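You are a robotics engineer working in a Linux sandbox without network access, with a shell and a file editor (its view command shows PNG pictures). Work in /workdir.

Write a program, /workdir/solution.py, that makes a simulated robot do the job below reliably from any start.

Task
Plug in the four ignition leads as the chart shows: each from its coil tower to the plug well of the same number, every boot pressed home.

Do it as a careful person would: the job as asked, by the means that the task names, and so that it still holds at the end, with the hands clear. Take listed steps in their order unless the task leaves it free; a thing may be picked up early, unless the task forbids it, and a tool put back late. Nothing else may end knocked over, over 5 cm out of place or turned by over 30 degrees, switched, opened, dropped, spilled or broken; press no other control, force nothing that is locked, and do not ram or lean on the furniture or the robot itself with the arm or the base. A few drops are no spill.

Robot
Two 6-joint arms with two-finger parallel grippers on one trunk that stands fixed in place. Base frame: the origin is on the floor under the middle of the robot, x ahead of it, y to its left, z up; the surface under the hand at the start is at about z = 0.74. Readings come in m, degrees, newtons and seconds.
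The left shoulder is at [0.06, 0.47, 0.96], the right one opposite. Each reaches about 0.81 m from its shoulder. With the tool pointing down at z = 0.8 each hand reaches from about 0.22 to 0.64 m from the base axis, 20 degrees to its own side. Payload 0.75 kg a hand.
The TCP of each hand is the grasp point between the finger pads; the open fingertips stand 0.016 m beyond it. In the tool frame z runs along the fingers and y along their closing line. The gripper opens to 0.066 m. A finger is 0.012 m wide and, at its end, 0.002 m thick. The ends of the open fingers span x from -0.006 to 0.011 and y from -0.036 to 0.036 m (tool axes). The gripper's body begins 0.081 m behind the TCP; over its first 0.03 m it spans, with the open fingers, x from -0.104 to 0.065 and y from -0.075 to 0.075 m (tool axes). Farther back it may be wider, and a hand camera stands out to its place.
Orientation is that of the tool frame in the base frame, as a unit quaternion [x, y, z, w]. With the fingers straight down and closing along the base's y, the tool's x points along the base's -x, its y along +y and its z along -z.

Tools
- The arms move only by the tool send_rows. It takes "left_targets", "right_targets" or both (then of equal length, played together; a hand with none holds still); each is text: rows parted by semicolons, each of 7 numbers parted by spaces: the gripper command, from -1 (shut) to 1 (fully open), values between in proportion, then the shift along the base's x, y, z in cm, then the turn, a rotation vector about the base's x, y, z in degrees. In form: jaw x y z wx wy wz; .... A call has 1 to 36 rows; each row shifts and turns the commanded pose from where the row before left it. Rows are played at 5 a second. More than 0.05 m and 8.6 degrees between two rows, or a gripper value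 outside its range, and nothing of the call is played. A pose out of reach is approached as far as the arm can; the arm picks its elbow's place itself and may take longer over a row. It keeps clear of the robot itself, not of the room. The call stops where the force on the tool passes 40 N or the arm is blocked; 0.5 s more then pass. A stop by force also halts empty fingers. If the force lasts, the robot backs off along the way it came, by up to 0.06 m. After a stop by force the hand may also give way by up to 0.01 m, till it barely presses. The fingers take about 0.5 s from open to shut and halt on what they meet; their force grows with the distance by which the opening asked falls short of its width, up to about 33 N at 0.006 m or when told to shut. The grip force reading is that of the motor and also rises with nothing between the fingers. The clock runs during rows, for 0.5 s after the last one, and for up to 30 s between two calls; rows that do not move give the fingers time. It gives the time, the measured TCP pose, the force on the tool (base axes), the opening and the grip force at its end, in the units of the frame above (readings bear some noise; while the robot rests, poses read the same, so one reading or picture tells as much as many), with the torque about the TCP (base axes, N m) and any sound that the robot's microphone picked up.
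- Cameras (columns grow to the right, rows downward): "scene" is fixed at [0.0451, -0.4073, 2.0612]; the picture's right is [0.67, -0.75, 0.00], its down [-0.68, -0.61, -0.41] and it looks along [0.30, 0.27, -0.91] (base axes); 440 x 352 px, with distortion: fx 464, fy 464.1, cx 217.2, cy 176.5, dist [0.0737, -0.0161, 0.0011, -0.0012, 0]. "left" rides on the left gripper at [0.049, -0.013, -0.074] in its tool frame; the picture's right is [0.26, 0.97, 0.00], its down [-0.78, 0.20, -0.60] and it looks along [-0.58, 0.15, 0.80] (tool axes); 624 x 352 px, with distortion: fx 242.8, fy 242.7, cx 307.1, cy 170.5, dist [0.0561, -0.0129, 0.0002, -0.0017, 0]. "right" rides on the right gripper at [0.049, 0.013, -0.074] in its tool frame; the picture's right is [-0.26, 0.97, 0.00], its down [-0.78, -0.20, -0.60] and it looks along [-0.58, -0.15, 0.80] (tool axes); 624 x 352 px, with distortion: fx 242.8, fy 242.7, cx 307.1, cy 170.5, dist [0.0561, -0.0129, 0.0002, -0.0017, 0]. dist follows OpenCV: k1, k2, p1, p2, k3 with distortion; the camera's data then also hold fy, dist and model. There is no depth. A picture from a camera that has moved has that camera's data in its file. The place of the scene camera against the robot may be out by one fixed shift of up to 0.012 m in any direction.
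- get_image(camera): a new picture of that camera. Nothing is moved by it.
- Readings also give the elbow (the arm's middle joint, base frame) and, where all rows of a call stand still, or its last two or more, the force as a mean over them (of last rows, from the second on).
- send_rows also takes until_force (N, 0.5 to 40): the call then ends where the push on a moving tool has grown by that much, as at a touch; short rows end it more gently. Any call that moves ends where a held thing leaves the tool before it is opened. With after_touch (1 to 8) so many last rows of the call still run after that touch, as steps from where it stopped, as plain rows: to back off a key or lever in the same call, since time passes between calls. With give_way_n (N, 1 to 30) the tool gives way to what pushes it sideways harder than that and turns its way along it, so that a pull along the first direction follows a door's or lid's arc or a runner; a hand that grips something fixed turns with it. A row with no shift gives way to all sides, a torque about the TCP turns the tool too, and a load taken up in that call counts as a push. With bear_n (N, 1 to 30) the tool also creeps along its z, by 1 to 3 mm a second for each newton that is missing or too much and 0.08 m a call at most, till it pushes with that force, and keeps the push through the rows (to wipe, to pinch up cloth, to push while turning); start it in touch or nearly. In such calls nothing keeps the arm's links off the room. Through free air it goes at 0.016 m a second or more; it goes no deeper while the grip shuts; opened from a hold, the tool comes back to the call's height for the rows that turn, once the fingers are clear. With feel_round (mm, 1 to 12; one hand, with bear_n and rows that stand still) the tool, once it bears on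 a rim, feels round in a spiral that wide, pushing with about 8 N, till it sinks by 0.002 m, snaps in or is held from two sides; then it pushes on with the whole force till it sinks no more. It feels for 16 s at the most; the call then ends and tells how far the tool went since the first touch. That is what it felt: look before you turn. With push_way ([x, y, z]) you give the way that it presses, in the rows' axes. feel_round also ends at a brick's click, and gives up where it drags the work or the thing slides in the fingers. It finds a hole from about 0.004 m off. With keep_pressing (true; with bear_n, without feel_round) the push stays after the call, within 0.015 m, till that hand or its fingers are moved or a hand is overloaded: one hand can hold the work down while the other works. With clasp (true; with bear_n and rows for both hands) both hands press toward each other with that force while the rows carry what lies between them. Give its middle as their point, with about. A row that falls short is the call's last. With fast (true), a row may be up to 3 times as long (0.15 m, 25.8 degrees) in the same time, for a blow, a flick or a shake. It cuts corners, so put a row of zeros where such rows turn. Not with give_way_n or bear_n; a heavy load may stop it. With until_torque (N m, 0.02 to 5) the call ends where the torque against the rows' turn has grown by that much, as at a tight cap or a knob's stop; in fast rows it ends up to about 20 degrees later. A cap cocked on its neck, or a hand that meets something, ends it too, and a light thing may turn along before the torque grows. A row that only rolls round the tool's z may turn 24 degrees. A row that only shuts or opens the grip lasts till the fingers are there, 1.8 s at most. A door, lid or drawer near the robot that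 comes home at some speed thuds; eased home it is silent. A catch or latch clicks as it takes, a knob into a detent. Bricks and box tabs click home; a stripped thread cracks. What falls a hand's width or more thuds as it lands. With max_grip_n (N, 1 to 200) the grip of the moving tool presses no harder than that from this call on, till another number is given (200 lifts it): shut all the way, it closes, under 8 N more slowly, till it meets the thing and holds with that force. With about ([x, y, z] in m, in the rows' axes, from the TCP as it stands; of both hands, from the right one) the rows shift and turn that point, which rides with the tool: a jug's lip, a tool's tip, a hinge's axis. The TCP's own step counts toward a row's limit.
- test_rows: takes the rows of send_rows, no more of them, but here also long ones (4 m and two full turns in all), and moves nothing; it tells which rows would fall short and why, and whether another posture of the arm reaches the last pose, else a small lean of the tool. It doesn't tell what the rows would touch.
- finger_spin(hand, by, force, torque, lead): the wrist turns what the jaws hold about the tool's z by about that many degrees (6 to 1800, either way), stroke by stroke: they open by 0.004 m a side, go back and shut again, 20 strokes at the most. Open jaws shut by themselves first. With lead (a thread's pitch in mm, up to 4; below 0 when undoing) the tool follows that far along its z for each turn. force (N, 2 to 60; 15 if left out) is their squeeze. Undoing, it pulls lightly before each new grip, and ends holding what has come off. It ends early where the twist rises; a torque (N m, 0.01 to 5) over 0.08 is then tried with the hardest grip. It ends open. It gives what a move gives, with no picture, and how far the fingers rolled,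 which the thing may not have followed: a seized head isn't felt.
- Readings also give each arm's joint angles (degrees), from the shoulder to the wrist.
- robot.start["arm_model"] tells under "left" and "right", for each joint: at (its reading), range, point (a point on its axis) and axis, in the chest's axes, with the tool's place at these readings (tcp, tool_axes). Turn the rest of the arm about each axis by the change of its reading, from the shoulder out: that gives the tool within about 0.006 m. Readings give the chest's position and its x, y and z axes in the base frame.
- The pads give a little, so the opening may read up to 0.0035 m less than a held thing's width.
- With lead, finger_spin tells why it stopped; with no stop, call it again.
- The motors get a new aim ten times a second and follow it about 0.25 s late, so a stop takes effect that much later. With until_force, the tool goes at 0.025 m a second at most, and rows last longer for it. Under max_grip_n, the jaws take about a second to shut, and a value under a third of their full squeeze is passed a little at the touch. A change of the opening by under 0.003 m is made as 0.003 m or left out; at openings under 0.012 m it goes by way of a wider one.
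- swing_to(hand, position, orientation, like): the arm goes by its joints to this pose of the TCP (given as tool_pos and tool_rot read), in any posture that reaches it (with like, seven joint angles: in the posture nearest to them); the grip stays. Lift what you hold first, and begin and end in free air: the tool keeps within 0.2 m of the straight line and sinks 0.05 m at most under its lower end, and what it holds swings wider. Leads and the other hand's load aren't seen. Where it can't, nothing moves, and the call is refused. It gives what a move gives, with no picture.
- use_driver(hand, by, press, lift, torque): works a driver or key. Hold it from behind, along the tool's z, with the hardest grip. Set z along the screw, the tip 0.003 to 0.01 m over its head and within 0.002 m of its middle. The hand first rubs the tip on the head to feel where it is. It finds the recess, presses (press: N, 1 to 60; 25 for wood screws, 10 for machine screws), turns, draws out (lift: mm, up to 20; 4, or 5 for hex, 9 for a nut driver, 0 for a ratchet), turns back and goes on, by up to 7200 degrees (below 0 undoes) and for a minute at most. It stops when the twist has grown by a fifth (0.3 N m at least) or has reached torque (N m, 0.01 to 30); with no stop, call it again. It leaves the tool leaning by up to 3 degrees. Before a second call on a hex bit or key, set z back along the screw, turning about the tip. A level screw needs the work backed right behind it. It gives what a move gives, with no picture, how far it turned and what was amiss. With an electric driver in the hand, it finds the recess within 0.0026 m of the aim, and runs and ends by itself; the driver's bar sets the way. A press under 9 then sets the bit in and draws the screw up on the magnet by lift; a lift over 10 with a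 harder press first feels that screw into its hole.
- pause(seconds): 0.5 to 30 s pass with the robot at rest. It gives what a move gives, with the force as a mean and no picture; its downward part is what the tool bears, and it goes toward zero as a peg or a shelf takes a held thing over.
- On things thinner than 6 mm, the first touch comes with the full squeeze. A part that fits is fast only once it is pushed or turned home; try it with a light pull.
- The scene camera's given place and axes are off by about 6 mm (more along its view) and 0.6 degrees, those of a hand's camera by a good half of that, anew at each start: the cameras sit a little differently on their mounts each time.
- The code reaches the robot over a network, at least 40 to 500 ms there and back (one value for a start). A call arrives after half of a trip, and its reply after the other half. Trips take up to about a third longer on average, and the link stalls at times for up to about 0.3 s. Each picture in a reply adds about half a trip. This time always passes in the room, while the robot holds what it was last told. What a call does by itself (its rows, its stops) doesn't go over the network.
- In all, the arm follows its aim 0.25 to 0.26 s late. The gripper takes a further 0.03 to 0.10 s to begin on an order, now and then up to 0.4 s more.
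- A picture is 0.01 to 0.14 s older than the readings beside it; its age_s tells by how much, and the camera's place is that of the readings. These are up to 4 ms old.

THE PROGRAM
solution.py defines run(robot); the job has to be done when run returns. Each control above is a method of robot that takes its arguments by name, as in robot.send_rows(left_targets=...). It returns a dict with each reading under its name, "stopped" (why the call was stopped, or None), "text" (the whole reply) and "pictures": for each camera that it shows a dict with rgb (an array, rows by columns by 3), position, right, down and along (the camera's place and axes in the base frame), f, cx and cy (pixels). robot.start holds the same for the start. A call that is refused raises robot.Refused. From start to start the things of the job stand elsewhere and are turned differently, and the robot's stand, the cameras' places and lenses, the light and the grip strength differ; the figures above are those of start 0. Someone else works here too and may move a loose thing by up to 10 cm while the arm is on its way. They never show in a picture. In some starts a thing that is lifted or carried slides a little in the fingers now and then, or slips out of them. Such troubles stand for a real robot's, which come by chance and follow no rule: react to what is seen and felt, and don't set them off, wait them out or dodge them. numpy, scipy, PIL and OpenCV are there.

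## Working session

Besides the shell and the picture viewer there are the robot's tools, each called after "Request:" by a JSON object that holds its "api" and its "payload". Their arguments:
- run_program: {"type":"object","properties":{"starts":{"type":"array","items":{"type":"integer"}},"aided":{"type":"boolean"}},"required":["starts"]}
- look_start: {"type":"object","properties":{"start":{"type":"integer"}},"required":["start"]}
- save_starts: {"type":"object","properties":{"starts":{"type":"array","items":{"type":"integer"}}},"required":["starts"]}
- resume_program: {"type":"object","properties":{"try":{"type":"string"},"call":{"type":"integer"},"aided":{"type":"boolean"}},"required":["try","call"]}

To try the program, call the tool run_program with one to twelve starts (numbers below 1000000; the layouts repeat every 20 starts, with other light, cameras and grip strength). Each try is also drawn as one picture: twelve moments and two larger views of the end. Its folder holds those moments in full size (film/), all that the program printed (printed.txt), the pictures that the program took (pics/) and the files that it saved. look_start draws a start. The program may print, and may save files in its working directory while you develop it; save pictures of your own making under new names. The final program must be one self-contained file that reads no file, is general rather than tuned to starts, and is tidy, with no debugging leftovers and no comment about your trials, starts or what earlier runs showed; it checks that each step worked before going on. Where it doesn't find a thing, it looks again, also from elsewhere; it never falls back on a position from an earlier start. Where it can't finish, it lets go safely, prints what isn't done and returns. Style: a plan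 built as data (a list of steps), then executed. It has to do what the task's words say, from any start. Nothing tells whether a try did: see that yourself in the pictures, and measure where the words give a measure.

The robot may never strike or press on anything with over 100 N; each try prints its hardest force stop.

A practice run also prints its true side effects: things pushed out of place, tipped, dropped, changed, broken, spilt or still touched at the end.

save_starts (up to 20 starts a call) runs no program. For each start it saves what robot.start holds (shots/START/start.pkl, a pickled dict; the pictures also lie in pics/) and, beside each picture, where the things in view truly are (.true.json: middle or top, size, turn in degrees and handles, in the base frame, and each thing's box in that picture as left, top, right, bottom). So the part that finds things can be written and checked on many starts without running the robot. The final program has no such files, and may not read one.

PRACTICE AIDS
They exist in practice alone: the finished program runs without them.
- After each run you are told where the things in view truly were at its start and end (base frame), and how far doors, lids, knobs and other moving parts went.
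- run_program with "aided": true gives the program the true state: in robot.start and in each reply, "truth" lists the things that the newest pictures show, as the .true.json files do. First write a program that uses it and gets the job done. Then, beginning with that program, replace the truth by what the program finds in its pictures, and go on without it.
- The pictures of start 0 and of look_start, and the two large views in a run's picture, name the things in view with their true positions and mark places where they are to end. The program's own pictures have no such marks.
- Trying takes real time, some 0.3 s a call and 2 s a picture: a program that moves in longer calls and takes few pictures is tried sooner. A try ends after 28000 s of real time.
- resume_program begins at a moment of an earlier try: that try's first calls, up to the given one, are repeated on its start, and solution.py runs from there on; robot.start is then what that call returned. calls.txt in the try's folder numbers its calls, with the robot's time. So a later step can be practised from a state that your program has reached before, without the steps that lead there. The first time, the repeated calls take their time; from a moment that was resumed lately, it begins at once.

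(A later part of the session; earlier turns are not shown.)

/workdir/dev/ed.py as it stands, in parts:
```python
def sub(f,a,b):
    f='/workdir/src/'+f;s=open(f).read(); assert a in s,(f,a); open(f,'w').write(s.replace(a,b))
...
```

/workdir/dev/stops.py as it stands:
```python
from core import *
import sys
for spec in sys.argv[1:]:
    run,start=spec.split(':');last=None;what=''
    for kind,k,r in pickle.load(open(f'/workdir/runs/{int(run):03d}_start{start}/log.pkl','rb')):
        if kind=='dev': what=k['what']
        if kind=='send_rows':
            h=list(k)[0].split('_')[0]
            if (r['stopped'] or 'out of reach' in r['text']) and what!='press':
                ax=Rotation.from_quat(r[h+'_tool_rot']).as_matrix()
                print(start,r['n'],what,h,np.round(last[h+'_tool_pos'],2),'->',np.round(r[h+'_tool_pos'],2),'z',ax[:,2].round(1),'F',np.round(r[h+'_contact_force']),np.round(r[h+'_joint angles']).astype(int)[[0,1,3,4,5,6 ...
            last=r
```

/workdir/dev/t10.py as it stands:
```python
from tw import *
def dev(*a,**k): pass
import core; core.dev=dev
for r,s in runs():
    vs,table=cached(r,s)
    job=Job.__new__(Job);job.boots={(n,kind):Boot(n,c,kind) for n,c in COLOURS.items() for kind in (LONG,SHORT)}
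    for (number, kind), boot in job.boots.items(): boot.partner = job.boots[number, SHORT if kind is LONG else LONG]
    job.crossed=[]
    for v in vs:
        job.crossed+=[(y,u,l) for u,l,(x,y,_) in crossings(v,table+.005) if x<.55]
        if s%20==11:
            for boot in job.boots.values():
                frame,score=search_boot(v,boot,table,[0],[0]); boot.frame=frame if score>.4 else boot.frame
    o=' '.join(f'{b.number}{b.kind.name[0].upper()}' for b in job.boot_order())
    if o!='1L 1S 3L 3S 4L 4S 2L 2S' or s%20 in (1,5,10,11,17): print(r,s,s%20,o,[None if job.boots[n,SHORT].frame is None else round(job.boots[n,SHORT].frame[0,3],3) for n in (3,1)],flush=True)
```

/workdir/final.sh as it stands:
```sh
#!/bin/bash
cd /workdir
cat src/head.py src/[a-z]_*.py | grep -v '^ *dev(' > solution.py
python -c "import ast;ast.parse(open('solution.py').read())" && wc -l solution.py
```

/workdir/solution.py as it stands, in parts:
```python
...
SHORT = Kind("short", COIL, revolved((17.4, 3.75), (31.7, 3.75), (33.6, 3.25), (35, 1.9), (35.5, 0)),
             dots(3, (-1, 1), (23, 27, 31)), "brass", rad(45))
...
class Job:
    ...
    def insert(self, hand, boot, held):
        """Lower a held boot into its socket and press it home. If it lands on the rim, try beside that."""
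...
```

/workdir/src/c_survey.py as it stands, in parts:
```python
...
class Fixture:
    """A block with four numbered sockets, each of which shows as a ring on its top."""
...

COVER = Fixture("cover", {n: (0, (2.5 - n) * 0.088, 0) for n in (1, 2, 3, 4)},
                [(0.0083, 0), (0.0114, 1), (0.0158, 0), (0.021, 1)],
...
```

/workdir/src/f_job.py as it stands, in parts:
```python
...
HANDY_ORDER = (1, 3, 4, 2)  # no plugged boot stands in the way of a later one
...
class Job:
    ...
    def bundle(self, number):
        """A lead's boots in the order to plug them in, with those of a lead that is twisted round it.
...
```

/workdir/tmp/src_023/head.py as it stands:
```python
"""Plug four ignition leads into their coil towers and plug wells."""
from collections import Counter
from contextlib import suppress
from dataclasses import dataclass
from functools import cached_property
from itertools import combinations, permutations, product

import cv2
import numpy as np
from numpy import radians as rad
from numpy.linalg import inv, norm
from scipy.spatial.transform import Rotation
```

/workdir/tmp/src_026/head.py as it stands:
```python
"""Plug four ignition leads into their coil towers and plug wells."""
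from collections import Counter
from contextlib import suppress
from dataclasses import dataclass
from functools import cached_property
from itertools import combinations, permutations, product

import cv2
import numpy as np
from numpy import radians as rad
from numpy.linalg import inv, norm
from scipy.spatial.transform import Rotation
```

```bash
cd /workdir && cp -r src tmp/src_028 && python dev/brief.py 28
```

```text
== 028_start5011 checks {(3,1):5,(1,3):2} 1L:-0.3 2L:-0.5 3L:-0.5 4L:-0.2 1S:-1.3 2S:-1.0(q0.53 s0.74) 3S:-0.6(q0.63 s1.00) 4S:-0.1
 90 1S f0.5 q0.94 R76(m0.4) q0.91 q0.92 w13 hd95 P9(18mm 18N!) g-1.5
132 3L f0.7 q0.67/dip10/rest2.7 R76r-30(m0.1) q0.83/dip9/rest1.8 q0.86/dip9/rest2.8 w13 hd0 H[3 0 3] H[3 0 3] P14(40mm 16N!) g-2.0
272 4S f0.9 q0.94/dip33 R52 q0.93/dip32 q0.93/dip33 w13 hd45 P4(3mm 16N) P5(3mm 17N) P6(1mm 17N) P14(18mm 33N!) g-1.1
== 028_start6211 checks {(3,1):6,(1,3):3} 1L:-0.2 2L:-0.6 3L:-0.6 4L:-0.4 1S:-1.2(q0.66 s1.00) 2S:-1.1(q0.45 s0.74) 3S:-0.4(q0.56 s1.00) 4S:0.6
 48 3S f0.7 q0.92 R68 q0.92 q0.92 w13 hd50 P16(18mm 34N!) g-0.9
 93 1S f0.4 q0.91 R76(m0.4) q0.91 q0.92 w13 hd95 P9(17mm 15N!) g-1.6
132 3L f1.0 q0.78/dip9/rest2.9 R68r-30(m0.5) q0.72/dip10/rest1.7 q0.73/dip10 w13 hd0 P13(40mm 17N!) g-0.9
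== 028_start7001 checks {(4,2):4} 1L:-0.3 2L:-0.4 3L:-0.2 4L:-0.1 1S:-1.5(q0.69 s1.00) 2S:0.1(q0.54 s0.72) 3S:-0.2(q0.64 s1.00) 4S:-0.3
 88 1S f0.7 q0.92 R52 q0.89/rest1.5 q0.88 w13 hd45 P14(19mm 32N!) g-1.2
131 3L f1.0 q0.92 L68(m0.5) q0.91 q0.90 w13 hd-30 P15(40mm 32N!) g-0.9
179 3S f1.0 q0.86/dip30 R60r15 q0.81/dip31 q0.85/dip31 w13 hd45 P5(4mm 15N) P16(18mm 22N!) g-1.0
281 4S f0.9 q0.93/dip32 R52 q0.92/dip31 q0.93/dip31 w13 hd45 P14(19mm 34N!) g-0.8
== 028_start7005 checks {(3,4):5} 1L:0.6 2L:-0.1 3L:-0.6 4L:0.6 1S:0.4 2S:-0.8(q0.61 s1.00) 3S:-1.2(q0.65 s1.00) 4S:-0.2
138 3L f1.0 q0.83 L68 q0.78 q0.78 w13 hd-10 P4(3mm 17N) P5(3mm 17N) P13(40mm 26N!) g-0.8
213 3S f0.9 q0.93/dip35 R52 q0.93/dip35 q0.93/dip35 w18 hd15 P7(1mm 16N) P14(18mm 23N!) g-1.4
417 2S f0.8 q0.89 R52 q0.92 q0.90 w13 hd55 P15(18mm 30N!) g-1.6
== 028_start7010 checks {(3,1):3} 3L:12.8 1L:0.1 2L:-0.3 3L:0.9 4L:0.1 1S:-0.7 2S:-1.5(q0.48 s0.76) 3S:-0.2(q0.57 s1.00) 4S:0.4
 41 3L f0.9 q0.91 L68(m0.4) q0.91 q0.91 w13 hd-30 P9(26mm 23N) SHOVE P1(26mm -1N) **@81 the left arm fell short: stopped in row 2 (left hand): the force on th** NOT
195 1S f0.7 q0.92 R76(m0.3) q0.91 q0.91 w13 hd90(m0.5) P10(17mm 18N!) g-1.8
288 4S f0.8 q0.92/dip33 R52 q0.91/dip33 q0.93/dip33 w13 hd45 P5(3mm 17N) P14(16mm 25N!) g-0.3
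== 028_start7012 checks {} 1L:-0.3 2L:-0.6 3L:-0.1 4L:-0.9 1S:-0.7 2S:-0.1(q0.60 s1.00) 3S:-1.2(q0.62 s1.00) 4S:-0.2
== 028_start7013 checks {(4,1):2} 1L:-0.1 2L:-0.8 3L:-1.7 4L:0.3 1S:0.8 2S:-0.2(q0.61 s0.99) 3S:-0.6(q0.59 s1.00) 4S:0.2
 41 4L f1.0 q0.93 L52(m0.3) q0.91 q0.92 w14 hd-45(m0.5) P20(34mm 35N) SHOVE P13(38mm 28N!) g0.2
111 4S f0.9 q0.89/dip45 R52 q0.88/dip45 q0.90/dip45 w14 hd45 P5(3mm 15N) P12(18mm 27N!) g-0.8
299 3S f0.9 q0.93/dip35 R52r15 q0.90/dip35 q0.89/dip35 w14 hd50 P5(3mm 16N) P12(17mm 17N!) g-1.0
356 2L f1.0 q0.93 L52 q0.90 q0.92 w14 hd-10 P24(40mm 31N!) g-0.7
411 2S f0.3 q0.47/rest18.5 R52 q0.91 q0.88 R46 q0.91 q0.89 w14 hd45 P6(1mm 18N) P10(17mm 18N!) g-1.9(q0.58)
== 028_start7014 checks {(1,3):1} 1L:-0.5 2L:-0.4 3L:-1.0 4L:-0.8 1S:-0.9 2S:-0.9(q0.64 s0.96) 3S:-1.5(q0.56 s1.00) 4S:-1.1(q0.63 s0.82)
129 3L f1.0 q0.90 L52r-15(m-0.4) q0.89 q0.90 w14 hd-10 P14(39mm 24N!) g-0.9
== 028_start7016 checks {} 1L:-0.3 2L:-0.9 3L:-0.4 4L:-0.3 1S:-0.6 2S:0.3(q0.66 s0.99) 3S:-0.8(q0.52 s1.00) 4S:-0.7
 91 1S f0.0 f0.6 q0.88 R52 q0.91 q0.92 w13 hd45 P12(18mm 26N!) g-1.3
136 3L f1.0 q0.94 L76 q0.94 q0.93 w13 hd-10 H[7 0 8] H[7 0 8] P14(41mm 14N!) g-1.8
279 4S f0.9 q0.93/dip36 R52r-15 q0.92/dip35 q0.93/dip36 w13 H[7 0 4] hd45 H[7 0 4] H[7 0 4] P11(17mm 28N!) g-1.2
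322 2L f1.0 q0.95 L52 q0.93 q0.93 w13 hd-10 P16(41mm 31N!) g-0.7
== 028_start7017 checks {(4,2):3} 1L:-0.4 2L:-0.6 3L:-0.3 4L:-1.2 1S:0.1 2S:-0.4(q0.66 s0.70) 3S:-1.1(q0.67 s0.70)
129 3L f1.0 q0.93 L68(m0.5) q0.92 q0.93 w13 hd-10 P13(39mm 14N!) g-0.8
175 3S f1.0 q0.92/dip35 R52 q0.93/dip35 q0.93/dip35 w14 hd50 P11(18mm 30N!) g-1.1
267 4S f0.9 q0.91/dip37 R52 q0.90/dip37 q0.89/dip37 w13 H[3 0 3] hd50 H[3 0 3] H[3 0 3] P14(13mm 38N) SHOVE! g-1.0
410 4S NOGAP g-0.9
```

View /workdir/runs/028_start7010/film.png

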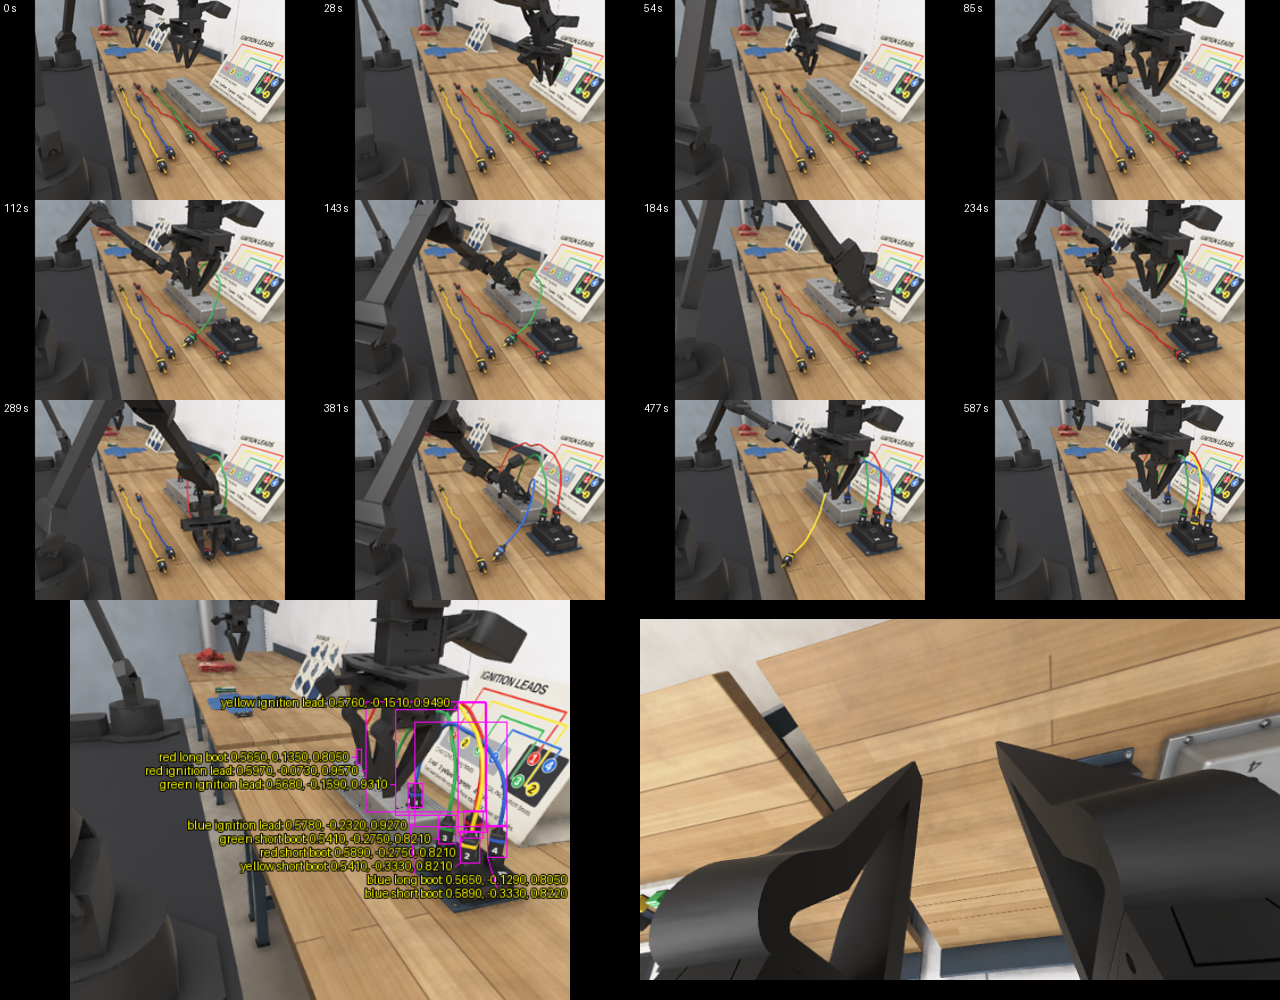

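```bash
cd /workdir && grep -n "3L" runs/028_start7010/dev.txt | cut -c1-170 | sed -n 5,40p; python dev/stops.py 28:7010 | cut -c1-260; cat dev/pics.py; grep "4L" runs/028_start7013/dev.txt | grep -E "press|shove" | cut -c1-120 | sed -n 6,30p
```

```text
22:47 measure 3L score=1.0 quality=0.91 frame=[455.4 196.1 749.8] ax[ 0.02   1.    -0.009] rest=-0.67
23:55 gripped 3L miss=[-0.2  0.7 -0.2] width=13.0 force=[-4.7  4.4  2.3]
24:57 held 3L quality=0.97 held=[ 3.5 -0.   8.6] ax[0.929 0.001 0.37 ] rings=0
25:57 carry 3L heading=-30.0 merit=0.75
26:59 held 3L quality=0.88 held=[ 3.5 -0.1  8.5] ax[0.925 0.009 0.38 ] rings=0
27:63 held 3L quality=0.93 held=[ 3.4 -0.1  8.8] ax[0.932 0.006 0.362] rings=0
28:70 press 3L miss=[-0.7  0.4 -1.7] force=[-6.   5.8  2.7] snapped=False
29:71 press 3L miss=[-1.1  2.1 -1.1] force=[ 0.8 -2.1  1.8] snapped=False
30:72 press 3L miss=[-0.1  0.2  1.5] force=[-0.2 -0.4  3.7] snapped=False
31:73 press 3L miss=[-0.1  0.2  1.8] force=[-2.6  0.4  7. ] snapped=False
32:74 press 3L miss=[-0.3  0.1  2. ] force=[-0.5 -0.7 10.7] snapped=False
33:75 press 3L miss=[0.2 0.  3. ] force=[-4.   4.8 14.6] snapped=False
34:76 press 3L miss=[ 3.7 -2.4 19. ] force=[ 5.9 -6.2  5.6] snapped=False
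35:77 press 3L miss=[ 2.4 -1.4 25.1] force=[-13.3  13.   15.1] snapped=False
36:78 press 3L miss=[ 1.2 -1.  25.8] force=[-19.2  18.   23.1] snapped=False
37:79 shove 3L miss=[ 1.6 -0.7 26.6] force=[-10.7  10.1   4.1] snapped=False
38:80 press 3L miss=[ 1.9 -1.  26.4] force=[-8.8  7.8 -1. ] snapped=False
39:81 TROUBLE 3L why=the left arm fell short: stopped in row 2 (left hand): the force on the tool passed its limit at 40 N (the rea
40:83 done 3L seated=False
41:86 gap 3L score=1.0 quality=0.93 gap=12.8
42:94 held 3L quality=0.92 held=[2.2 0.2 5.9] ax[ 0.814 -0.02   0.581] rings=2
43:94 press 3L miss=[ 2.3  0.1 26. ] force=[ 4.2  4.  -0.1] snapped=False
44:95 press 3L miss=[ 1.9 -0.1 26.2] force=[-13.8 -10.9   9.7] snapped=False
45:96 press 3L miss=[ 1.6 -0.1 26.3] force=[-6.3 -3.1 12.1] snapped=False
46:97 press 3L miss=[ 1.6  0.1 26.3] force=[-3.3 -3.5 13.7] snapped=False
47:98 press 3L miss=[ 2.9  0.6 33. ] force=[-0.7 -1.1 11.6] snapped=False
48:99 press 3L miss=[ 3.1  0.6 37.4] force=[ 5.8  5.4 12.3] snapped=True
49:103 gap 3L score=1.0 quality=0.91 gap=0.6
50:103 done 3L seated=True
233:429 gap 3L score=1.0 quality=0.86 gap=0.9
# pics.py RUN START n1,n2,... [cols] -> tmp/p.png : pictures taken at (or just before) these calls
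from core import *
import sys
def pictures(run,start):
    return [(r['n'],k['camera'],r['pictures'][k['camera']]) for kind,k,r in LOG(run,start) if kind=='get_image']
if __name__=='__main__':
    ims=[]
    for spec in sys.argv[1:]:
        run,start,ns=spec.split(':');P=pictures(int(run),int(start))
        for n in ns.split(','):
            m,c,p=[x for x in P if x[0]<=int(n)][-1];im=p['rgb'].copy();cv2.putText(im,f'{start}:{m}{c[0]}',(4,16),0,.55,(255,0,255),2);ims.append(im)
    while len(ims)%2: ims.append(ims[0]*0)
    cv2.imwrite('/workdir/tmp/p.png',np.vstack([np.hstack(ims[i:i+2]) for i in range(0,len(ims),2)])[:,:,::-1])
76 press 4L miss=[-0.7 -0.3 13.8] force=[-4.2  5.   8.8] snapped=False
77 press 4L miss=[-0.9  0.1 14.5] force=[ 0.8 -0.7 10.6] snapped=False
78 press 4L miss=[-0.  -1.1 20.6] force=[ 6.7 -6.   7.5] snapped=False
79 press 4L miss=[-0.3 -0.7 21.9] force=[-2.9  4.7 13.2] snapped=False
80 press 4L miss=[-0.6 -0.4 22.2] force=[-10.6   9.8  17.7] snapped=False
81 press 4L miss=[-0.4 -0.5 22.9] force=[-0.8 -0.8 18.4] snapped=False
82 press 4L miss=[-0.5 -0.7 23.8] force=[ 6.9 -8.  20.4] snapped=False
83 press 4L miss=[ 0.6 -1.5 27.8] force=[-4.5  3.7 20.4] snapped=False
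84 press 4L miss=[ 0.4 -1.6 29. ] force=[ 1.4 -0.5 22.6] snapped=False
85 press 4L miss=[ 0.3 -1.7 29.7] force=[ 2.2 -0.8 25.5] snapped=False
86 press 4L miss=[ 0.3 -1.7 30. ] force=[-1.5  2.5 27.4] snapped=False
87 press 4L miss=[ 0.4 -1.8 31.2] force=[ 2.6 -2.7 28.2] snapped=False
88 press 4L miss=[ 0.6 -1.8 32.1] force=[ 0.7 -1.1 30.6] snapped=False
89 press 4L miss=[ 0.7 -1.9 32.5] force=[ 0.9 -2.5 31.9] snapped=False
90 press 4L miss=[ 0.5 -1.9 33.7] force=[-1.6  1.1 35.2] snapped=False
91 shove 4L miss=[ 1.2 -1.8 33.6] force=[-0.6  1.4 -4.5] snapped=False
92 press 4L miss=[ 1.5 -2.1 33.4] force=[-0.4  2.6 -7.6] snapped=False
93 press 4L miss=[-0.3 -0.9 33.8] force=[-14.1  15.5   7.7] snapped=False
94 press 4L miss=[-0.3 -1.  33.8] force=[-3.6  3.5 10.2] snapped=False
95 press 4L miss=[-0.4 -1.  33.9] force=[-2.7  0.9 14.4] snapped=False
96 press 4L miss=[-0.5 -1.  34. ] force=[-0.1 -0.2 17.8] snapped=False
97 press 4L miss=[-0.5 -0.9 34. ] force=[-0.9  0.2 19.1] snapped=False
98 press 4L miss=[-0.5 -1.  34.2] force=[-2.8  2.2 22.2] snapped=False
99 press 4L miss=[ 0.5 -1.9 36.9] force=[ 7.5 -7.9 18.6] snapped=False
100 press 4L miss=[ 0.5 -1.7 37.1] force=[ 5.1 -7.7 20.4] snapped=False
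```

```bash
cd /workdir && python - <<'EOF'
import sys,glob; sys.path.insert(0,'dev')
from ed import sub
sub('head.py','"""Plug four ignition leads into their coil towers and plug wells."""','''"""Plug four ignition leads into their coil towers and plug wells.

The hand cameras find the sockets and learn the arms' errors from them. Each boot is then found by
its colour band, taken by its sides, measured in the fingers, stood over its socket and pressed till
it snaps. At the end every boot is looked at again.
"""''')
sub('c_survey.py','''COVER = Fixture("cover",''','''# The wells and the towers are numbered as the chart shows them.
COVER = Fixture("cover",''')
for f in sorted(glob.glob('src/[a-z]_*.py')):
    s=open(f).read().strip('\n')
    open(f,'w').write(('\n' if 'a_geo' in f else '\n\n')+s+'\n')
EOF
./final.sh; grep -n "dev\b\|DEV\|pickle\|open(" solution.py; grep -n -B3 -A3 "^# ------" solution.py | head -70; sed -n '/def scan/,/def lookouts/p' solution.py; sed -n '/def press(/,/def let_go/p' solution.py;  sed -n '/def attempt(/,$p' solution.py
```

```text
1371 solution.py
17-from scipy.spatial.transform import Rotation
18-
19-
20:# ---------------------------------------------------------------- geometry
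21-
22-UP = np.array([0.0, 0.0, 1.0])
23-TOOL_DOWN = np.diag([-1.0, 1.0, -1.0])
--
136-        return np.r_[first, last * [1, 1, np.sign(axes[3] @ axes[5])]]
137-
138-
139:# ---------------------------------------------------------------- pictures
140-
141-# The outer edge, the end and the inner edge of a shut finger, and its knuckle, in the tool frame.
142-FINGER_EDGES = np.array([[[14.4, 15.2, -14.3], [8.7, 3.6, 13.4]], [[4.5, 0, 16.3], [0, 0, 16.3]],
--
256-    return np.column_stack([np.cos(angles), np.sin(angles), np.zeros(count)])
257-
258-
259:# ---------------------------------------------------------------- sockets and calibration
260-
261-
262-@dataclass(eq=False)
--
478-        options = [(k, c) for k in range(len(candidates)) if k not in dict(chosen) for c in range(len(candidates[k]))]
479-
480-
481:# ---------------------------------------------------------------- boots
482-# A boot's frame lies in the middle of its square body, with z towards the end that is plugged in.
483-
484-
--
694-                yield from ((upper, lower, end) for upper in COLOURS if upper != lower and shares[COLOURS[upper]] > 0.15)
695-
696-
697:# ---------------------------------------------------------------- motion
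698-
699-SLACK = rad([0.16, 0.55, 0.38, 0.25, 0.25, 0.25])  # how far an aim may lead a joint that friction holds
700-MARGIN = rad([2, 2, 10, 2, 2, 2])  # how far long moves keep the joints from their limits
--
848-        return (tool for tool in tools if self.ease(tool) > rad(8))
849-
850-
851:# ---------------------------------------------------------------- grips and room
852-
853-GRIP_POINT = np.array([0.0025, 0, 0.0075])  # where a held boot's middle sits in the tool
854-GRIP_ANGLES = rad([52, 46, 60, 68, 76])  # between the fingers and a held boot, the handiest first
--
897-    return (norm(np.maximum(beyond, 0), axis=1) + np.minimum(beyond.max(1), 0)).min()
898-
899-
900:# ---------------------------------------------------------------- the job
901-
902-PARKING = {"left": tool_pose([0.33, 0.44, 1.02], 0, 0), "right": tool_pose([0.33, -0.47, 1.02], 0, 0)}
903-TRAVEL_HEIGHT = 0.22  # over the table, clear of plugged boots and their cables
    def scan(self):
        """Look over the leads to see which lies across which."""
        for view in filter(None, (self.look_down(spot, 0) for spot in self.places(LEAD_ROWS))):
            self.crossed += [(y, upper, lower) for upper, lower, (x, y, _) in crossings(view, self.survey.table + 0.005)
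                             if x < self.survey.frame(COVER)[0, 3]]

    def bundle(self, number):
        """A lead's boots in the order to plug them in, with those of a lead that is twisted round it.

        Twisted leads are taken end by end, the upper boot first. Where that one lies nearer to the
        robot, carrying it to its socket takes a turn out, so that end comes first.
        """
        for other in COLOURS:
            seen = [pair for _, *pair in sorted(self.crossed) if set(pair) == {number, other}]
            if len(seen) > 2 and seen[0][::-1] in seen:
                shorts, longs = [self.boots[n, SHORT] for n in seen[0]], [self.boots[n, LONG] for n in seen[-1]]
                upper_x, lower_x = (np.nan if boot.frame is None else boot.frame[0, 3] for boot in shorts)
                return longs + shorts if upper_x > lower_x else shorts + longs
        return [self.boots[number, LONG], self.boots[number, SHORT]]

    def boot_order(self):
        """The boots from the top of the pile down. Tower 1 cannot be reached once 3 and 4 are both taken."""
        over = Counter((upper, lower) for _, upper, lower in self.crossed)

        def cost(leads):
            return sum(max(over[later, first] - 1, 0) + 0.2 * (HANDY_ORDER.index(first) > HANDY_ORDER.index(later))
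                       for first, later in combinations(leads, 2))

        def possible(order):
            towers = [boot.number for boot in order if boot.kind is SHORT]
            return {3, 4} & set(towers[towers.index(1):])

        return next(filter(possible, (list(dict.fromkeys(boot for number in leads for boot in self.bundle(number)))
                                      for leads in sorted(permutations(HANDY_ORDER), key=cost))))

    def lookouts(self, boot):
    def press(self, hand, boot, tip, mouth):
        """Press a held boot straight down: lightly till its tip is in the socket's mouth, then till it snaps."""
        sag, sunk, hand.snapped = hand.sag, 0.003, False
        for _ in range(45):
            miss, force = mouth - place(hand.pose, tip), hand.force
            boot.entered = miss[2] > ENTERED
            if hand.snapped or force[2] > 15 and not boot.entered:
                break
            if norm(force) > 35:
                with suppress(Trouble):
                    hand.push(tip, -12 * UP, 0)
                break
            if sunk > 0.0015 and force[2] < 6:
                hand.step(tip, np.r_[0.7 * miss[:2], -0.005 if boot.entered else -0.003])
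            else:
                sideways = 0.4 * force[:2] + (0 if boot.entered else 1000 * miss[:2])
                hand.push(tip, np.r_[sideways, -2.5 * (sunk < 0.002)], sunk)
            sunk = (mouth - place(hand.pose, tip) - miss)[2]
        with suppress(Trouble):
            hand.play(hand.line(hand.aim, hand.joints + sag))  # a wedged tip may slide in as the push eases
        boot.seated = hand.snapped
        boot.entered = boot.seated or mouth[2] - place(hand.pose, tip)[2] > ENTERED

    def let_go(self, hand):
    def attempt(self, boot):
        """Try once to get a boot home. Gives whether it was seen there."""
        if boot.entered:
            self.look_at_socket(boot)
        if not boot.seated:
            self.checked.clear()
            hand = self.press_again(boot) if boot.entered else self.fetch_and_insert(boot)
            self.let_go(hand)
            if not self.inspect(hand.look(), boot):
                return False
        return boot.seated

    def plug(self, boot):
        """Get one boot home in its socket."""
        for _ in range(ATTEMPTS):
            try:
                if self.attempt(boot):
                    return
            except Trouble as trouble:
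                print(f"Trouble: {trouble}.")
                self.recover(boot)
                if isinstance(trouble, DeadEnd):
                    return

    def check(self, boot):
        """Look whether a boot is still home, and plug it again if not."""
        if boot not in self.checked:
            boot.entered = True
            self.plug(boot)
            self.checked.add(boot)


PREPARATION = [
    (Job.locate, "left", COVER, 0.34, -10),
    (Job.calibrate, "left"),
    (Job.locate, "right", COIL, 0.26, 15),
    (Job.calibrate, "right"),
    (Job.scan,),
]


def plan(boots):
    """Each boot in turn; then a look at them all, and another if one had to be redone."""
    plugs = [(Job.plug, boot) for boot in boots]
    checks = [(Job.check, boot) for boot in sorted(boots, key=lambda boot: (boot.kind is SHORT, boot.number))]
    return plugs + checks + checks


def execute(job, steps):
    for step, *arguments in steps:
        step(job, *arguments)


def run(robot):
    job = Job(robot)
    try:
        execute(job, PREPARATION)
        execute(job, plan(job.boot_order()))
    except Trouble as trouble:
        print(f"Giving up: {trouble}.")
    for name in job.hands:
        with suppress(Trouble):
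            job.park(name)
    missing = [str(boot) for boot in job.boots.values() if not boot.seated]
    if missing:
        print(f"Not done: {', '.join(missing)} not pressed home.")
```

```bash
cd /workdir && python - <<'EOF'
import sys; sys.path.insert(0,'dev')
from ed import sub
sub('f_job.py','''        def possible(order):
            towers = [boot.number for boot in order if boot.kind is SHORT]
''','''        def boots_of(leads):
            return list(dict.fromkeys(boot for number in leads for boot in self.bundle(number)))

        def possible(boots):
            towers = [boot.number for boot in boots if boot.kind is SHORT]
''')
sub('f_job.py','''        return next(filter(possible, (list(dict.fromkeys(boot for number in leads for boot in self.bundle(number)))
                                      for leads in sorted(permutations(HANDY_ORDER), key=cost))))
''','''        return next(filter(possible, map(boots_of, sorted(permutations(HANDY_ORDER), key=cost))))
''')
EOF
./final.sh; cp solution.py tmp/final_a.py; cd dev && python t10.py | grep " 11 3S" | wc -l
```

```text
1373 solution.py
10
```

Request:
{"api": "run_program", "payload": {"starts": [48120,91342,27763,65584,13906,80227,55448,37669,72895,19018]}}

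```text
start 48120: the program ran to its end; ended at 656 s after 433 calls; force stops 0; side effects: none; picture: runs/029_start48120/film.png
truly, at the start (base frame, m): red ignition lead middle [0.449, -0.093, 0.744]; red long boot middle [0.447, 0.248, 0.75], turned -91.0 degrees; red short boot middle [0.45, -0.422, 0.75], turned 91.0 degrees; yellow ignition lead middle [0.317, -0.123, 0.744]; yellow long boot middle [0.304, 0.197, 0.75], turned -84.0 degrees; yellow short boot middle [0.33, -0.432, 0.75], turned -134.0 degrees; green ignition lead middle [0.425, -0.096, 0.745]; green long boot middle [0.43, 0.145, 0.75], turned -92.0 degrees; green short boot middle [0.42, -0.325, 0.75], turned -101.0 degrees; blue ignition lead middle [0.349, -0.139, 0.745]; blue long boot middle [0.35, 0.087, 0.75], turned -93.0 degrees; blue short boot middle [0.347, -0.353, 0.75], turned 83.0 degrees
truly, at the end (base frame, m): red ignition lead middle [0.59, -0.077, 0.957]; red long boot middle [0.565, 0.135, 0.805], turned -10.0 degrees; red short boot middle [0.589, -0.275, 0.821], turned 135.0 degrees; yellow ignition lead middle [0.566, -0.151, 0.952]; yellow long boot middle [0.565, 0.047, 0.805], turned -11.0 degrees; yellow short boot middle [0.541, -0.333, 0.821], turned 135.0 degrees; green ignition lead middle [0.566, -0.159, 0.931]; green long boot middle [0.565, -0.041, 0.805], turned -31.0 degrees; green short boot middle [0.541, -0.275, 0.821], turned -136.0 degrees; blue ignition lead middle [0.577, -0.232, 0.927]; blue long boot middle [0.565, -0.129, 0.805], turned -11.0 degrees; blue short boot middle [0.589, -0.333, 0.821], turned 136.0 degrees

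start 91342: the program ran to its end; ended at 594 s after 448 calls; force stops 0; side effects: none; picture: runs/029_start91342/film.png
truly, at the start (base frame, m): red ignition lead middle [0.41, -0.102, 0.744]; red long boot middle [0.439, 0.238, 0.75], turned -96.0 degrees; red short boot middle [0.382, -0.43, 0.75], turned 82.0 degrees; yellow ignition lead middle [0.314, -0.111, 0.744]; yellow long boot middle [0.306, 0.21, 0.75], turned -85.0 degrees; yellow short boot middle [0.321, -0.421, 0.75], turned -135.0 degrees; green ignition lead middle [0.456, -0.119, 0.745]; green long boot middle [0.466, 0.122, 0.75], turned -93.0 degrees; green short boot middle [0.447, -0.348, 0.75], turned -102.0 degrees; blue ignition lead middle [0.361, -0.082, 0.745]; blue long boot middle [0.367, 0.144, 0.75], turned -95.0 degrees; blue short boot middle [0.356, -0.296, 0.75], turned 82.0 degrees
truly, at the end (base frame, m): red ignition lead middle [0.593, -0.078, 0.957]; red long boot middle [0.565, 0.135, 0.805], turned -10.0 degrees; red short boot middle [0.589, -0.275, 0.821], turned 135.0 degrees; yellow ignition lead middle [0.565, -0.151, 0.952]; yellow long boot middle [0.565, 0.047, 0.805], turned -10.0 degrees; yellow short boot middle [0.541, -0.333, 0.821], turned 135.0 degrees; green ignition lead middle [0.57, -0.162, 0.929]; green long boot middle [0.565, -0.041, 0.805], turned 4.0 degrees; green short boot middle [0.541, -0.275, 0.821], turned 135.0 degrees; blue ignition lead middle [0.579, -0.232, 0.927]; blue long boot middle [0.565, -0.129, 0.805], turned -11.0 degrees; blue short boot middle [0.589, -0.333, 0.821], turned 135.0 degrees

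start 27763: the program ran to its end; ended at 847 s after 534 calls; force stops 2, the hardest at 53 N; side effects: none; picture: runs/029_start27763/film.png
truly, at the start (base frame, m): red ignition lead middle [0.415, 0.048, 0.744]; red long boot middle [0.403, 0.389, 0.75], turned -89.0 degrees; red short boot middle [0.426, -0.281, 0.75], turned 93.0 degrees; yellow ignition lead middle [0.277, -0.088, 0.744]; yellow long boot middle [0.266, 0.233, 0.75], turned -87.0 degrees; yellow short boot middle [0.307, -0.396, 0.75], turned 126.0 degrees; green ignition lead middle [0.38, -0.041, 0.745]; green long boot middle [0.379, 0.2, 0.75], turned -91.0 degrees; green short boot middle [0.381, -0.27, 0.75], turned -100.0 degrees; blue ignition lead middle [0.31, -0.014, 0.745]; blue long boot middle [0.314, 0.212, 0.75], turned -93.0 degrees; blue short boot middle [0.301, -0.228, 0.75], turned 78.0 degrees
truly, at the end (base frame, m): red ignition lead middle [0.539, 0.025, 0.957]; red long boot middle [0.515, 0.235, 0.805], turned -6.0 degrees; red short boot middle [0.539, -0.175, 0.821], turned 97.0 degrees; yellow ignition lead middle [0.514, -0.05, 0.951]; yellow long boot middle [0.515, 0.147, 0.805], turned -11.0 degrees; yellow short boot middle [0.491, -0.233, 0.821], turned 134.0 degrees; green ignition lead middle [0.517, -0.062, 0.93]; green long boot middle [0.515, 0.059, 0.805], turned -10.0 degrees; green short boot middle [0.491, -0.175, 0.821], turned 144.0 degrees; blue ignition lead middle [0.526, -0.132, 0.927]; blue long boot middle [0.515, -0.029, 0.805], turned -16.0 degrees; blue short boot middle [0.539, -0.233, 0.821], turned 139.0 degrees
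Trouble: the short boot 1 (red) is not held as it should be.
Trouble: the short boot 1 (red) is not held as it should be.
Trouble: the short boot 1 (red) is not held as it should be.
Trouble: the fingers missed the short boot 1 (red).

start 65584: the program ran to its end; ended at 554 s after 450 calls; force stops 1, the hardest at 44 N; side effects: none; picture: runs/029_start65584/film.png
truly, at the start (base frame, m): red ignition lead middle [0.392, -0.124, 0.744]; red long boot middle [0.395, 0.217, 0.75], turned -92.0 degrees; red short boot middle [0.388, -0.453, 0.75], turned 86.0 degrees; yellow ignition lead middle [0.301, -0.069, 0.744]; yellow long boot middle [0.296, 0.252, 0.75], turned -85.0 degrees; yellow short boot middle [0.307, -0.378, 0.75], turned -136.0 degrees; green ignition lead middle [0.449, -0.062, 0.745]; green long boot middle [0.463, 0.178, 0.75], turned -94.0 degrees; green short boot middle [0.435, -0.291, 0.75], turned -103.0 degrees; blue ignition lead middle [0.352, -0.06, 0.745]; blue long boot middle [0.342, 0.166, 0.75], turned -91.0 degrees; blue short boot middle [0.362, -0.274, 0.75], turned 86.0 degrees
truly, at the end (base frame, m): red ignition lead middle [0.592, -0.079, 0.957]; red long boot middle [0.565, 0.135, 0.805], turned -9.0 degrees; red short boot middle [0.589, -0.275, 0.821], turned 135.0 degrees; yellow ignition lead middle [0.565, -0.149, 0.952]; yellow long boot middle [0.565, 0.047, 0.805], turned -9.0 degrees; yellow short boot middle [0.541, -0.333, 0.821], turned 136.0 degrees; green ignition lead middle [0.568, -0.159, 0.93]; green long boot middle [0.565, -0.041, 0.805], turned -34.0 degrees; green short boot middle [0.541, -0.275, 0.821], turned -135.0 degrees; blue ignition lead middle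 [0.579, -0.23, 0.927]; blue long boot middle [0.565, -0.129, 0.805], turned -10.0 degrees; blue short boot middle [0.589, -0.333, 0.821], turned 137.0 degrees
Trouble: the right arm fell short: out of reach.

start 13906: the program ran to its end; ended at 582 s after 403 calls; force stops 0; side effects: none; picture: runs/029_start13906/film.png
truly, at the start (base frame, m): red ignition lead middle [0.39, 0.105, 0.744]; red long boot middle [0.419, 0.445, 0.75], turned -96.0 degrees; red short boot middle [0.361, -0.223, 0.75], turned 86.0 degrees; yellow ignition lead middle [0.322, 0.144, 0.744]; yellow long boot middle [0.345, 0.464, 0.75], turned -90.0 degrees; yellow short boot middle [0.3, -0.165, 0.75], turned -141.0 degrees; green ignition lead middle [0.426, 0.036, 0.745]; green long boot middle [0.436, 0.277, 0.75], turned -93.0 degrees; green short boot middle [0.416, -0.193, 0.75], turned -103.0 degrees; blue ignition lead middle [0.357, 0.074, 0.745]; blue long boot middle [0.361, 0.3, 0.75], turned -94.0 degrees; blue short boot middle [0.352, -0.14, 0.75], turned 82.0 degrees
truly, at the end (base frame, m): red ignition lead middle [0.597, 0.075, 0.957]; red long boot middle [0.565, 0.285, 0.805], turned 5.0 degrees; red short boot middle [0.589, -0.124, 0.821], turned 145.0 degrees; yellow ignition lead middle [0.576, 0.007, 0.951]; yellow long boot middle [0.565, 0.197, 0.805], turned -5.0 degrees; yellow short boot middle [0.541, -0.183, 0.821], turned -125.0 degrees; green ignition lead middle [0.568, -0.012, 0.93]; green long boot middle [0.565, 0.109, 0.805], turned -9.0 degrees; green short boot middle [0.541, -0.125, 0.821], turned 150.0 degrees; blue ignition lead middle [0.577, -0.081, 0.927]; blue long boot middle [0.565, 0.021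, 0.805], turned -9.0 degrees; blue short boot middle [0.589, -0.183, 0.821], turned 145.0 degrees

start 80227: the program ran to its end; ended at 661 s after 412 calls; force stops 0; side effects: none; picture: runs/029_start80227/film.png
truly, at the start (base frame, m): red ignition lead middle [0.416, 0.013, 0.744]; red long boot middle [0.447, 0.353, 0.75], turned -92.0 degrees; red short boot middle [0.39, -0.315, 0.75], turned 83.0 degrees; yellow ignition lead middle [0.309, 0.045, 0.744]; yellow long boot middle [0.306, 0.366, 0.75], turned -85.0 degrees; yellow short boot middle [0.313, -0.264, 0.75], turned -136.0 degrees; green ignition lead middle [0.441, -0.035, 0.745]; green long boot middle [0.451, 0.206, 0.75], turned -90.0 degrees; green short boot middle [0.432, -0.264, 0.75], turned 90.0 degrees; blue ignition lead middle [0.358, 0.035, 0.745]; blue long boot middle [0.349, 0.261, 0.75], turned -91.0 degrees; blue short boot middle [0.366, -0.18, 0.75], turned 86.0 degrees
truly, at the end (base frame, m): red ignition lead middle [0.593, 0.022, 0.957]; red long boot middle [0.565, 0.235, 0.805], turned -4.0 degrees; red short boot middle [0.589, -0.175, 0.821], turned 141.0 degrees; yellow ignition lead middle [0.571, -0.05, 0.951]; yellow long boot middle [0.565, 0.147, 0.805], turned -10.0 degrees; yellow short boot middle [0.541, -0.233, 0.821], turned 141.0 degrees; green ignition lead middle [0.569, -0.062, 0.929]; green long boot middle [0.565, 0.059, 0.805], turned -9.0 degrees; green short boot middle [0.541, -0.175, 0.821], turned 146.0 degrees; blue ignition lead middle [0.577, -0.129, 0.928]; blue long boot middle [0.565, -0.029, 0.805], turned -30.0 degrees; blue short boot middle [0.589, -0.233, 0.821], turned -134.0 degrees

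start 55448: the program ran to its end; ended at 540 s after 423 calls; force stops 0; side effects: none; picture: runs/029_start55448/film.png
truly, at the start (base frame, m): red ignition lead middle [0.429, 0.039, 0.744]; red long boot middle [0.463, 0.379, 0.75], turned -97.0 degrees; red short boot middle [0.395, -0.288, 0.75], turned 85.0 degrees; yellow ignition lead middle [0.311, -0.016, 0.744]; yellow long boot middle [0.305, 0.305, 0.75], turned -85.0 degrees; yellow short boot middle [0.317, -0.325, 0.75], turned -136.0 degrees; green ignition lead middle [0.454, 0.034, 0.745]; green long boot middle [0.471, 0.274, 0.75], turned -95.0 degrees; green short boot middle [0.439, -0.195, 0.75], turned -104.0 degrees; blue ignition lead middle [0.348, -0.022, 0.745]; blue long boot middle [0.351, 0.204, 0.75], turned -94.0 degrees; blue short boot middle [0.345, -0.236, 0.75], turned 82.0 degrees
truly, at the end (base frame, m): red ignition lead middle [0.592, 0.025, 0.957]; red long boot middle [0.565, 0.235, 0.805], turned 0.0 degrees; yellow ignition lead middle [0.561, -0.051, 0.952]; yellow long boot middle [0.565, 0.147, 0.805], turned -10.0 degrees; yellow short boot middle [0.541, -0.233, 0.821], turned 135.0 degrees; green ignition lead middle [0.568, -0.057, 0.931]; green long boot middle [0.565, 0.059, 0.805], turned -10.0 degrees; green short boot middle [0.541, -0.175, 0.821], turned -125.0 degrees; blue ignition lead middle [0.577, -0.132, 0.927]; blue long boot middle [0.565, -0.029, 0.805], turned -25.0 degrees; blue short boot middle [0.589, -0.233, 0.821], turned 136.0 degrees

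start 37669: the program ran to its end; ended at 684 s after 482 calls; force stops 2, the hardest at 52 N; side effects: none; picture: runs/029_start37669/film.png
truly, at the start (base frame, m): red ignition lead middle [0.413, -0.008, 0.744]; red long boot middle [0.412, 0.333, 0.75], turned -91.0 degrees; red short boot middle [0.415, -0.338, 0.75], turned 91.0 degrees; yellow ignition lead middle [0.273, -0.091, 0.744]; yellow long boot middle [0.269, 0.23, 0.75], turned -85.0 degrees; yellow short boot middle [0.277, -0.401, 0.75], turned -136.0 degrees; green ignition lead middle [0.377, 0.1, 0.745]; green long boot middle [0.372, 0.341, 0.75], turned -89.0 degrees; green short boot middle [0.383, -0.129, 0.75], turned -99.0 degrees; blue ignition lead middle [0.316, 0.032, 0.745]; blue long boot middle [0.309, 0.258, 0.75], turned -91.0 degrees; blue short boot middle [0.322, -0.182, 0.75], turned 86.0 degrees
truly, at the end (base frame, m): red ignition lead middle [0.541, 0.023, 0.957]; red long boot middle [0.515, 0.235, 0.805], turned -9.0 degrees; red short boot middle [0.539, -0.175, 0.821], turned 147.0 degrees; yellow ignition lead middle [0.513, -0.051, 0.952]; yellow long boot middle [0.515, 0.147, 0.805], turned -8.0 degrees; yellow short boot middle [0.491, -0.233, 0.821], turned 136.0 degrees; green ignition lead middle [0.519, -0.056, 0.931]; green long boot middle [0.515, 0.059, 0.805], turned -9.0 degrees; green short boot middle [0.491, -0.175, 0.822], turned -125.0 degrees; blue ignition lead middle [0.528, -0.132, 0.927]; blue long boot middle [0.515, -0.029, 0.805], turned -19.0 degrees; blue short boot middle [0.539, -0.233, 0.821], turned 135.0 degrees

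start 72895: the program ran to its end; ended at 580 s after 424 calls; force stops 0; side effects: none; picture: runs/029_start72895/film.png
truly, at the start (base frame, m): red ignition lead middle [0.33, -0.137, 0.744]; red long boot middle [0.317, 0.204, 0.75], turned -89.0 degrees; red short boot middle [0.342, -0.466, 0.75], turned 89.0 degrees; yellow ignition lead middle [0.268, -0.058, 0.744]; yellow long boot middle [0.275, 0.263, 0.75], turned -87.0 degrees; yellow short boot middle [0.262, -0.368, 0.75], turned -139.0 degrees; green ignition lead middle [0.394, -0.175, 0.745]; green long boot middle [0.398, 0.066, 0.75], turned -92.0 degrees; green short boot middle [0.389, -0.405, 0.75], turned -101.0 degrees; blue ignition lead middle [0.303, -0.132, 0.745]; blue long boot middle [0.297, 0.094, 0.75], turned -92.0 degrees; blue short boot middle [0.309, -0.346, 0.75], turned 85.0 degrees
truly, at the end (base frame, m): red ignition lead middle [0.542, -0.127, 0.957]; red long boot middle [0.515, 0.085, 0.805], turned -9.0 degrees; red short boot middle [0.539, -0.324, 0.821], turned 135.0 degrees; yellow ignition lead middle [0.528, -0.194, 0.951]; yellow long boot middle [0.515, -0.003, 0.805], turned -8.0 degrees; yellow short boot middle [0.491, -0.383, 0.821], turned -135.0 degrees; green ignition lead middle [0.52, -0.213, 0.929]; green long boot middle [0.515, -0.091, 0.805], turned -11.0 degrees; green short boot middle [0.491, -0.325, 0.822], turned 136.0 degrees; blue ignition lead middle [0.529, -0.281, 0.927]; blue long boot middle [0.515, -0.179, 0.805], turned -11.0 degrees; blue short boot middle [0.539, -0.382, 0.821], turned 135.0 degrees

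start 19018: the program ran to its end; ended at 726 s after 445 calls; force stops 0; side effects: none; picture: runs/029_start19018/film.png
truly, at the start (base frame, m): red ignition lead middle [0.387, -0.001, 0.744]; red long boot middle [0.376, 0.34, 0.75], turned -90.0 degrees; red short boot middle [0.397, -0.33, 0.75], turned 89.0 degrees; yellow ignition lead middle [0.293, -0.122, 0.744]; yellow long boot middle [0.293, 0.199, 0.75], turned -86.0 degrees; yellow short boot middle [0.294, -0.432, 0.75], turned -137.0 degrees; green ignition lead middle [0.436, -0.143, 0.745]; green long boot middle [0.423, 0.097, 0.75], turned -88.0 degrees; green short boot middle [0.448, -0.373, 0.75], turned -97.0 degrees; blue ignition lead middle [0.343, -0.061, 0.745]; blue long boot middle [0.336, 0.165, 0.75], turned -91.0 degrees; blue short boot middle [0.349, -0.275, 0.75], turned 86.0 degrees
truly, at the end (base frame, m): red ignition lead middle [0.592, -0.07, 0.959]; red long boot middle [0.565, 0.135, 0.805], turned -10.0 degrees; red short boot middle [0.589, -0.275, 0.821], turned -135.0 degrees; yellow ignition lead middle [0.564, -0.151, 0.952]; yellow long boot middle [0.565, 0.047, 0.805], turned -9.0 degrees; yellow short boot middle [0.541, -0.333, 0.821], turned 135.0 degrees; green ignition lead middle [0.568, -0.162, 0.929]; green long boot middle [0.565, -0.041, 0.805], turned 4.0 degrees; green short boot middle [0.541, -0.275, 0.821], turned 135.0 degrees; blue ignition lead middle [0.577, -0.232, 0.927]; blue long boot middle [0.565, -0.129, 0.805], turned -10.0 degrees; blue short boot middle [0.589, -0.333, 0.822], turned 136.0 degrees
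```

View /workdir/runs/029_start27763/film.png

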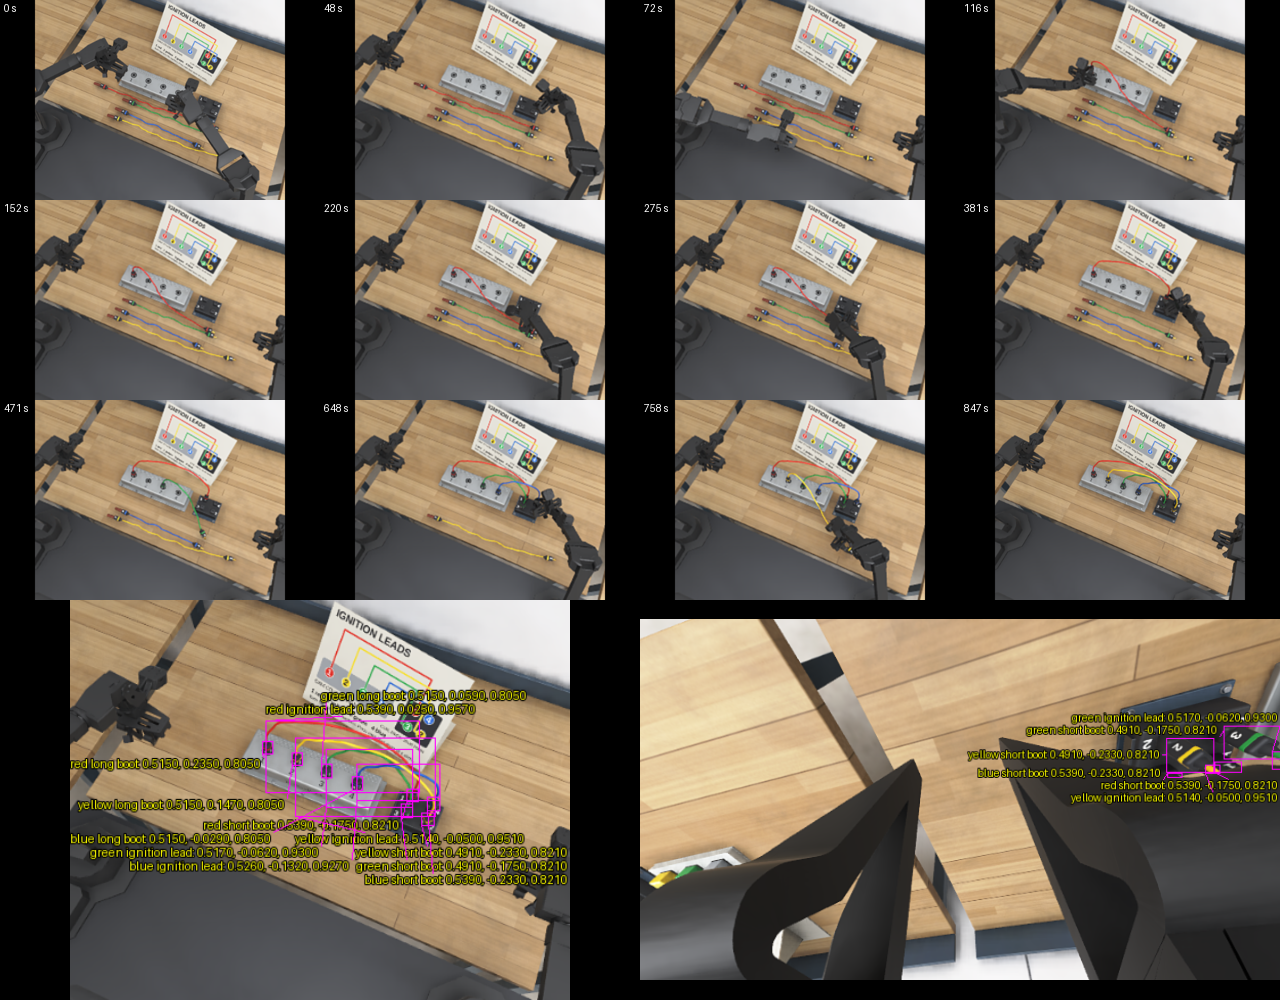

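```bash
cd /workdir && ls runs/029_start27763 runs/029_start27763/pics | head -30; ls runs/029_start27763/pics | wc -l; sed -n 84,190p runs/029_start27763/calls.txt | cut -c1-150 | grep -n -i "get_image\|stop" | head -50; head -3 runs/029_start27763/calls.txt | cut -c1-300
```

```text
runs/029_start27763:
calls.txt
film
film.png
pics
printed.txt
solution.py

runs/029_start27763/pics:
000_left.json
000_left.png
000_right.json
000_right.png
000_scene.json
000_scene.png
004_left.json
004_left.png
006_left.json
006_left.png
009_left.json
009_left.png
011_left.json
011_left.png
014_left.json
014_left.png
018_right.json
018_right.png
020_right.json
020_right.png
023_right.json
230
2:85 146.5 s get_image
5:88 154.8 s get_image
7:90 158.0 s get_image
9:92 163.8 s get_image
11:94 166.2 s get_image
18:101 175.4 s get_image
24:107 188.5 s get_image
26:109 191.5 s get_image
28:111 198.0 s get_image
30:113 200.4 s get_image
39:122 212.2 s get_image
45:128 225.7 s get_image
47:130 228.7 s get_image
49:132 234.8 s get_image
51:134 237.2 s get_image
59:142 247.8 s get_image
65:148 261.3 s get_image
67:150 264.4 s get_image
69:152 270.6 s get_image
71:154 273.1 s get_image
81:164 293.1 s get_image
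83:166 296.1 s get_image
85:168 302.2 s get_image
87:170 304.6 s get_image
97:180 317.2 s get_image
99:182 326.0 s get_image
103:186 330.1 s get_image
1 3.9 s send_rows
2 6.2 s send_rows
3 6.6 s get_image
```

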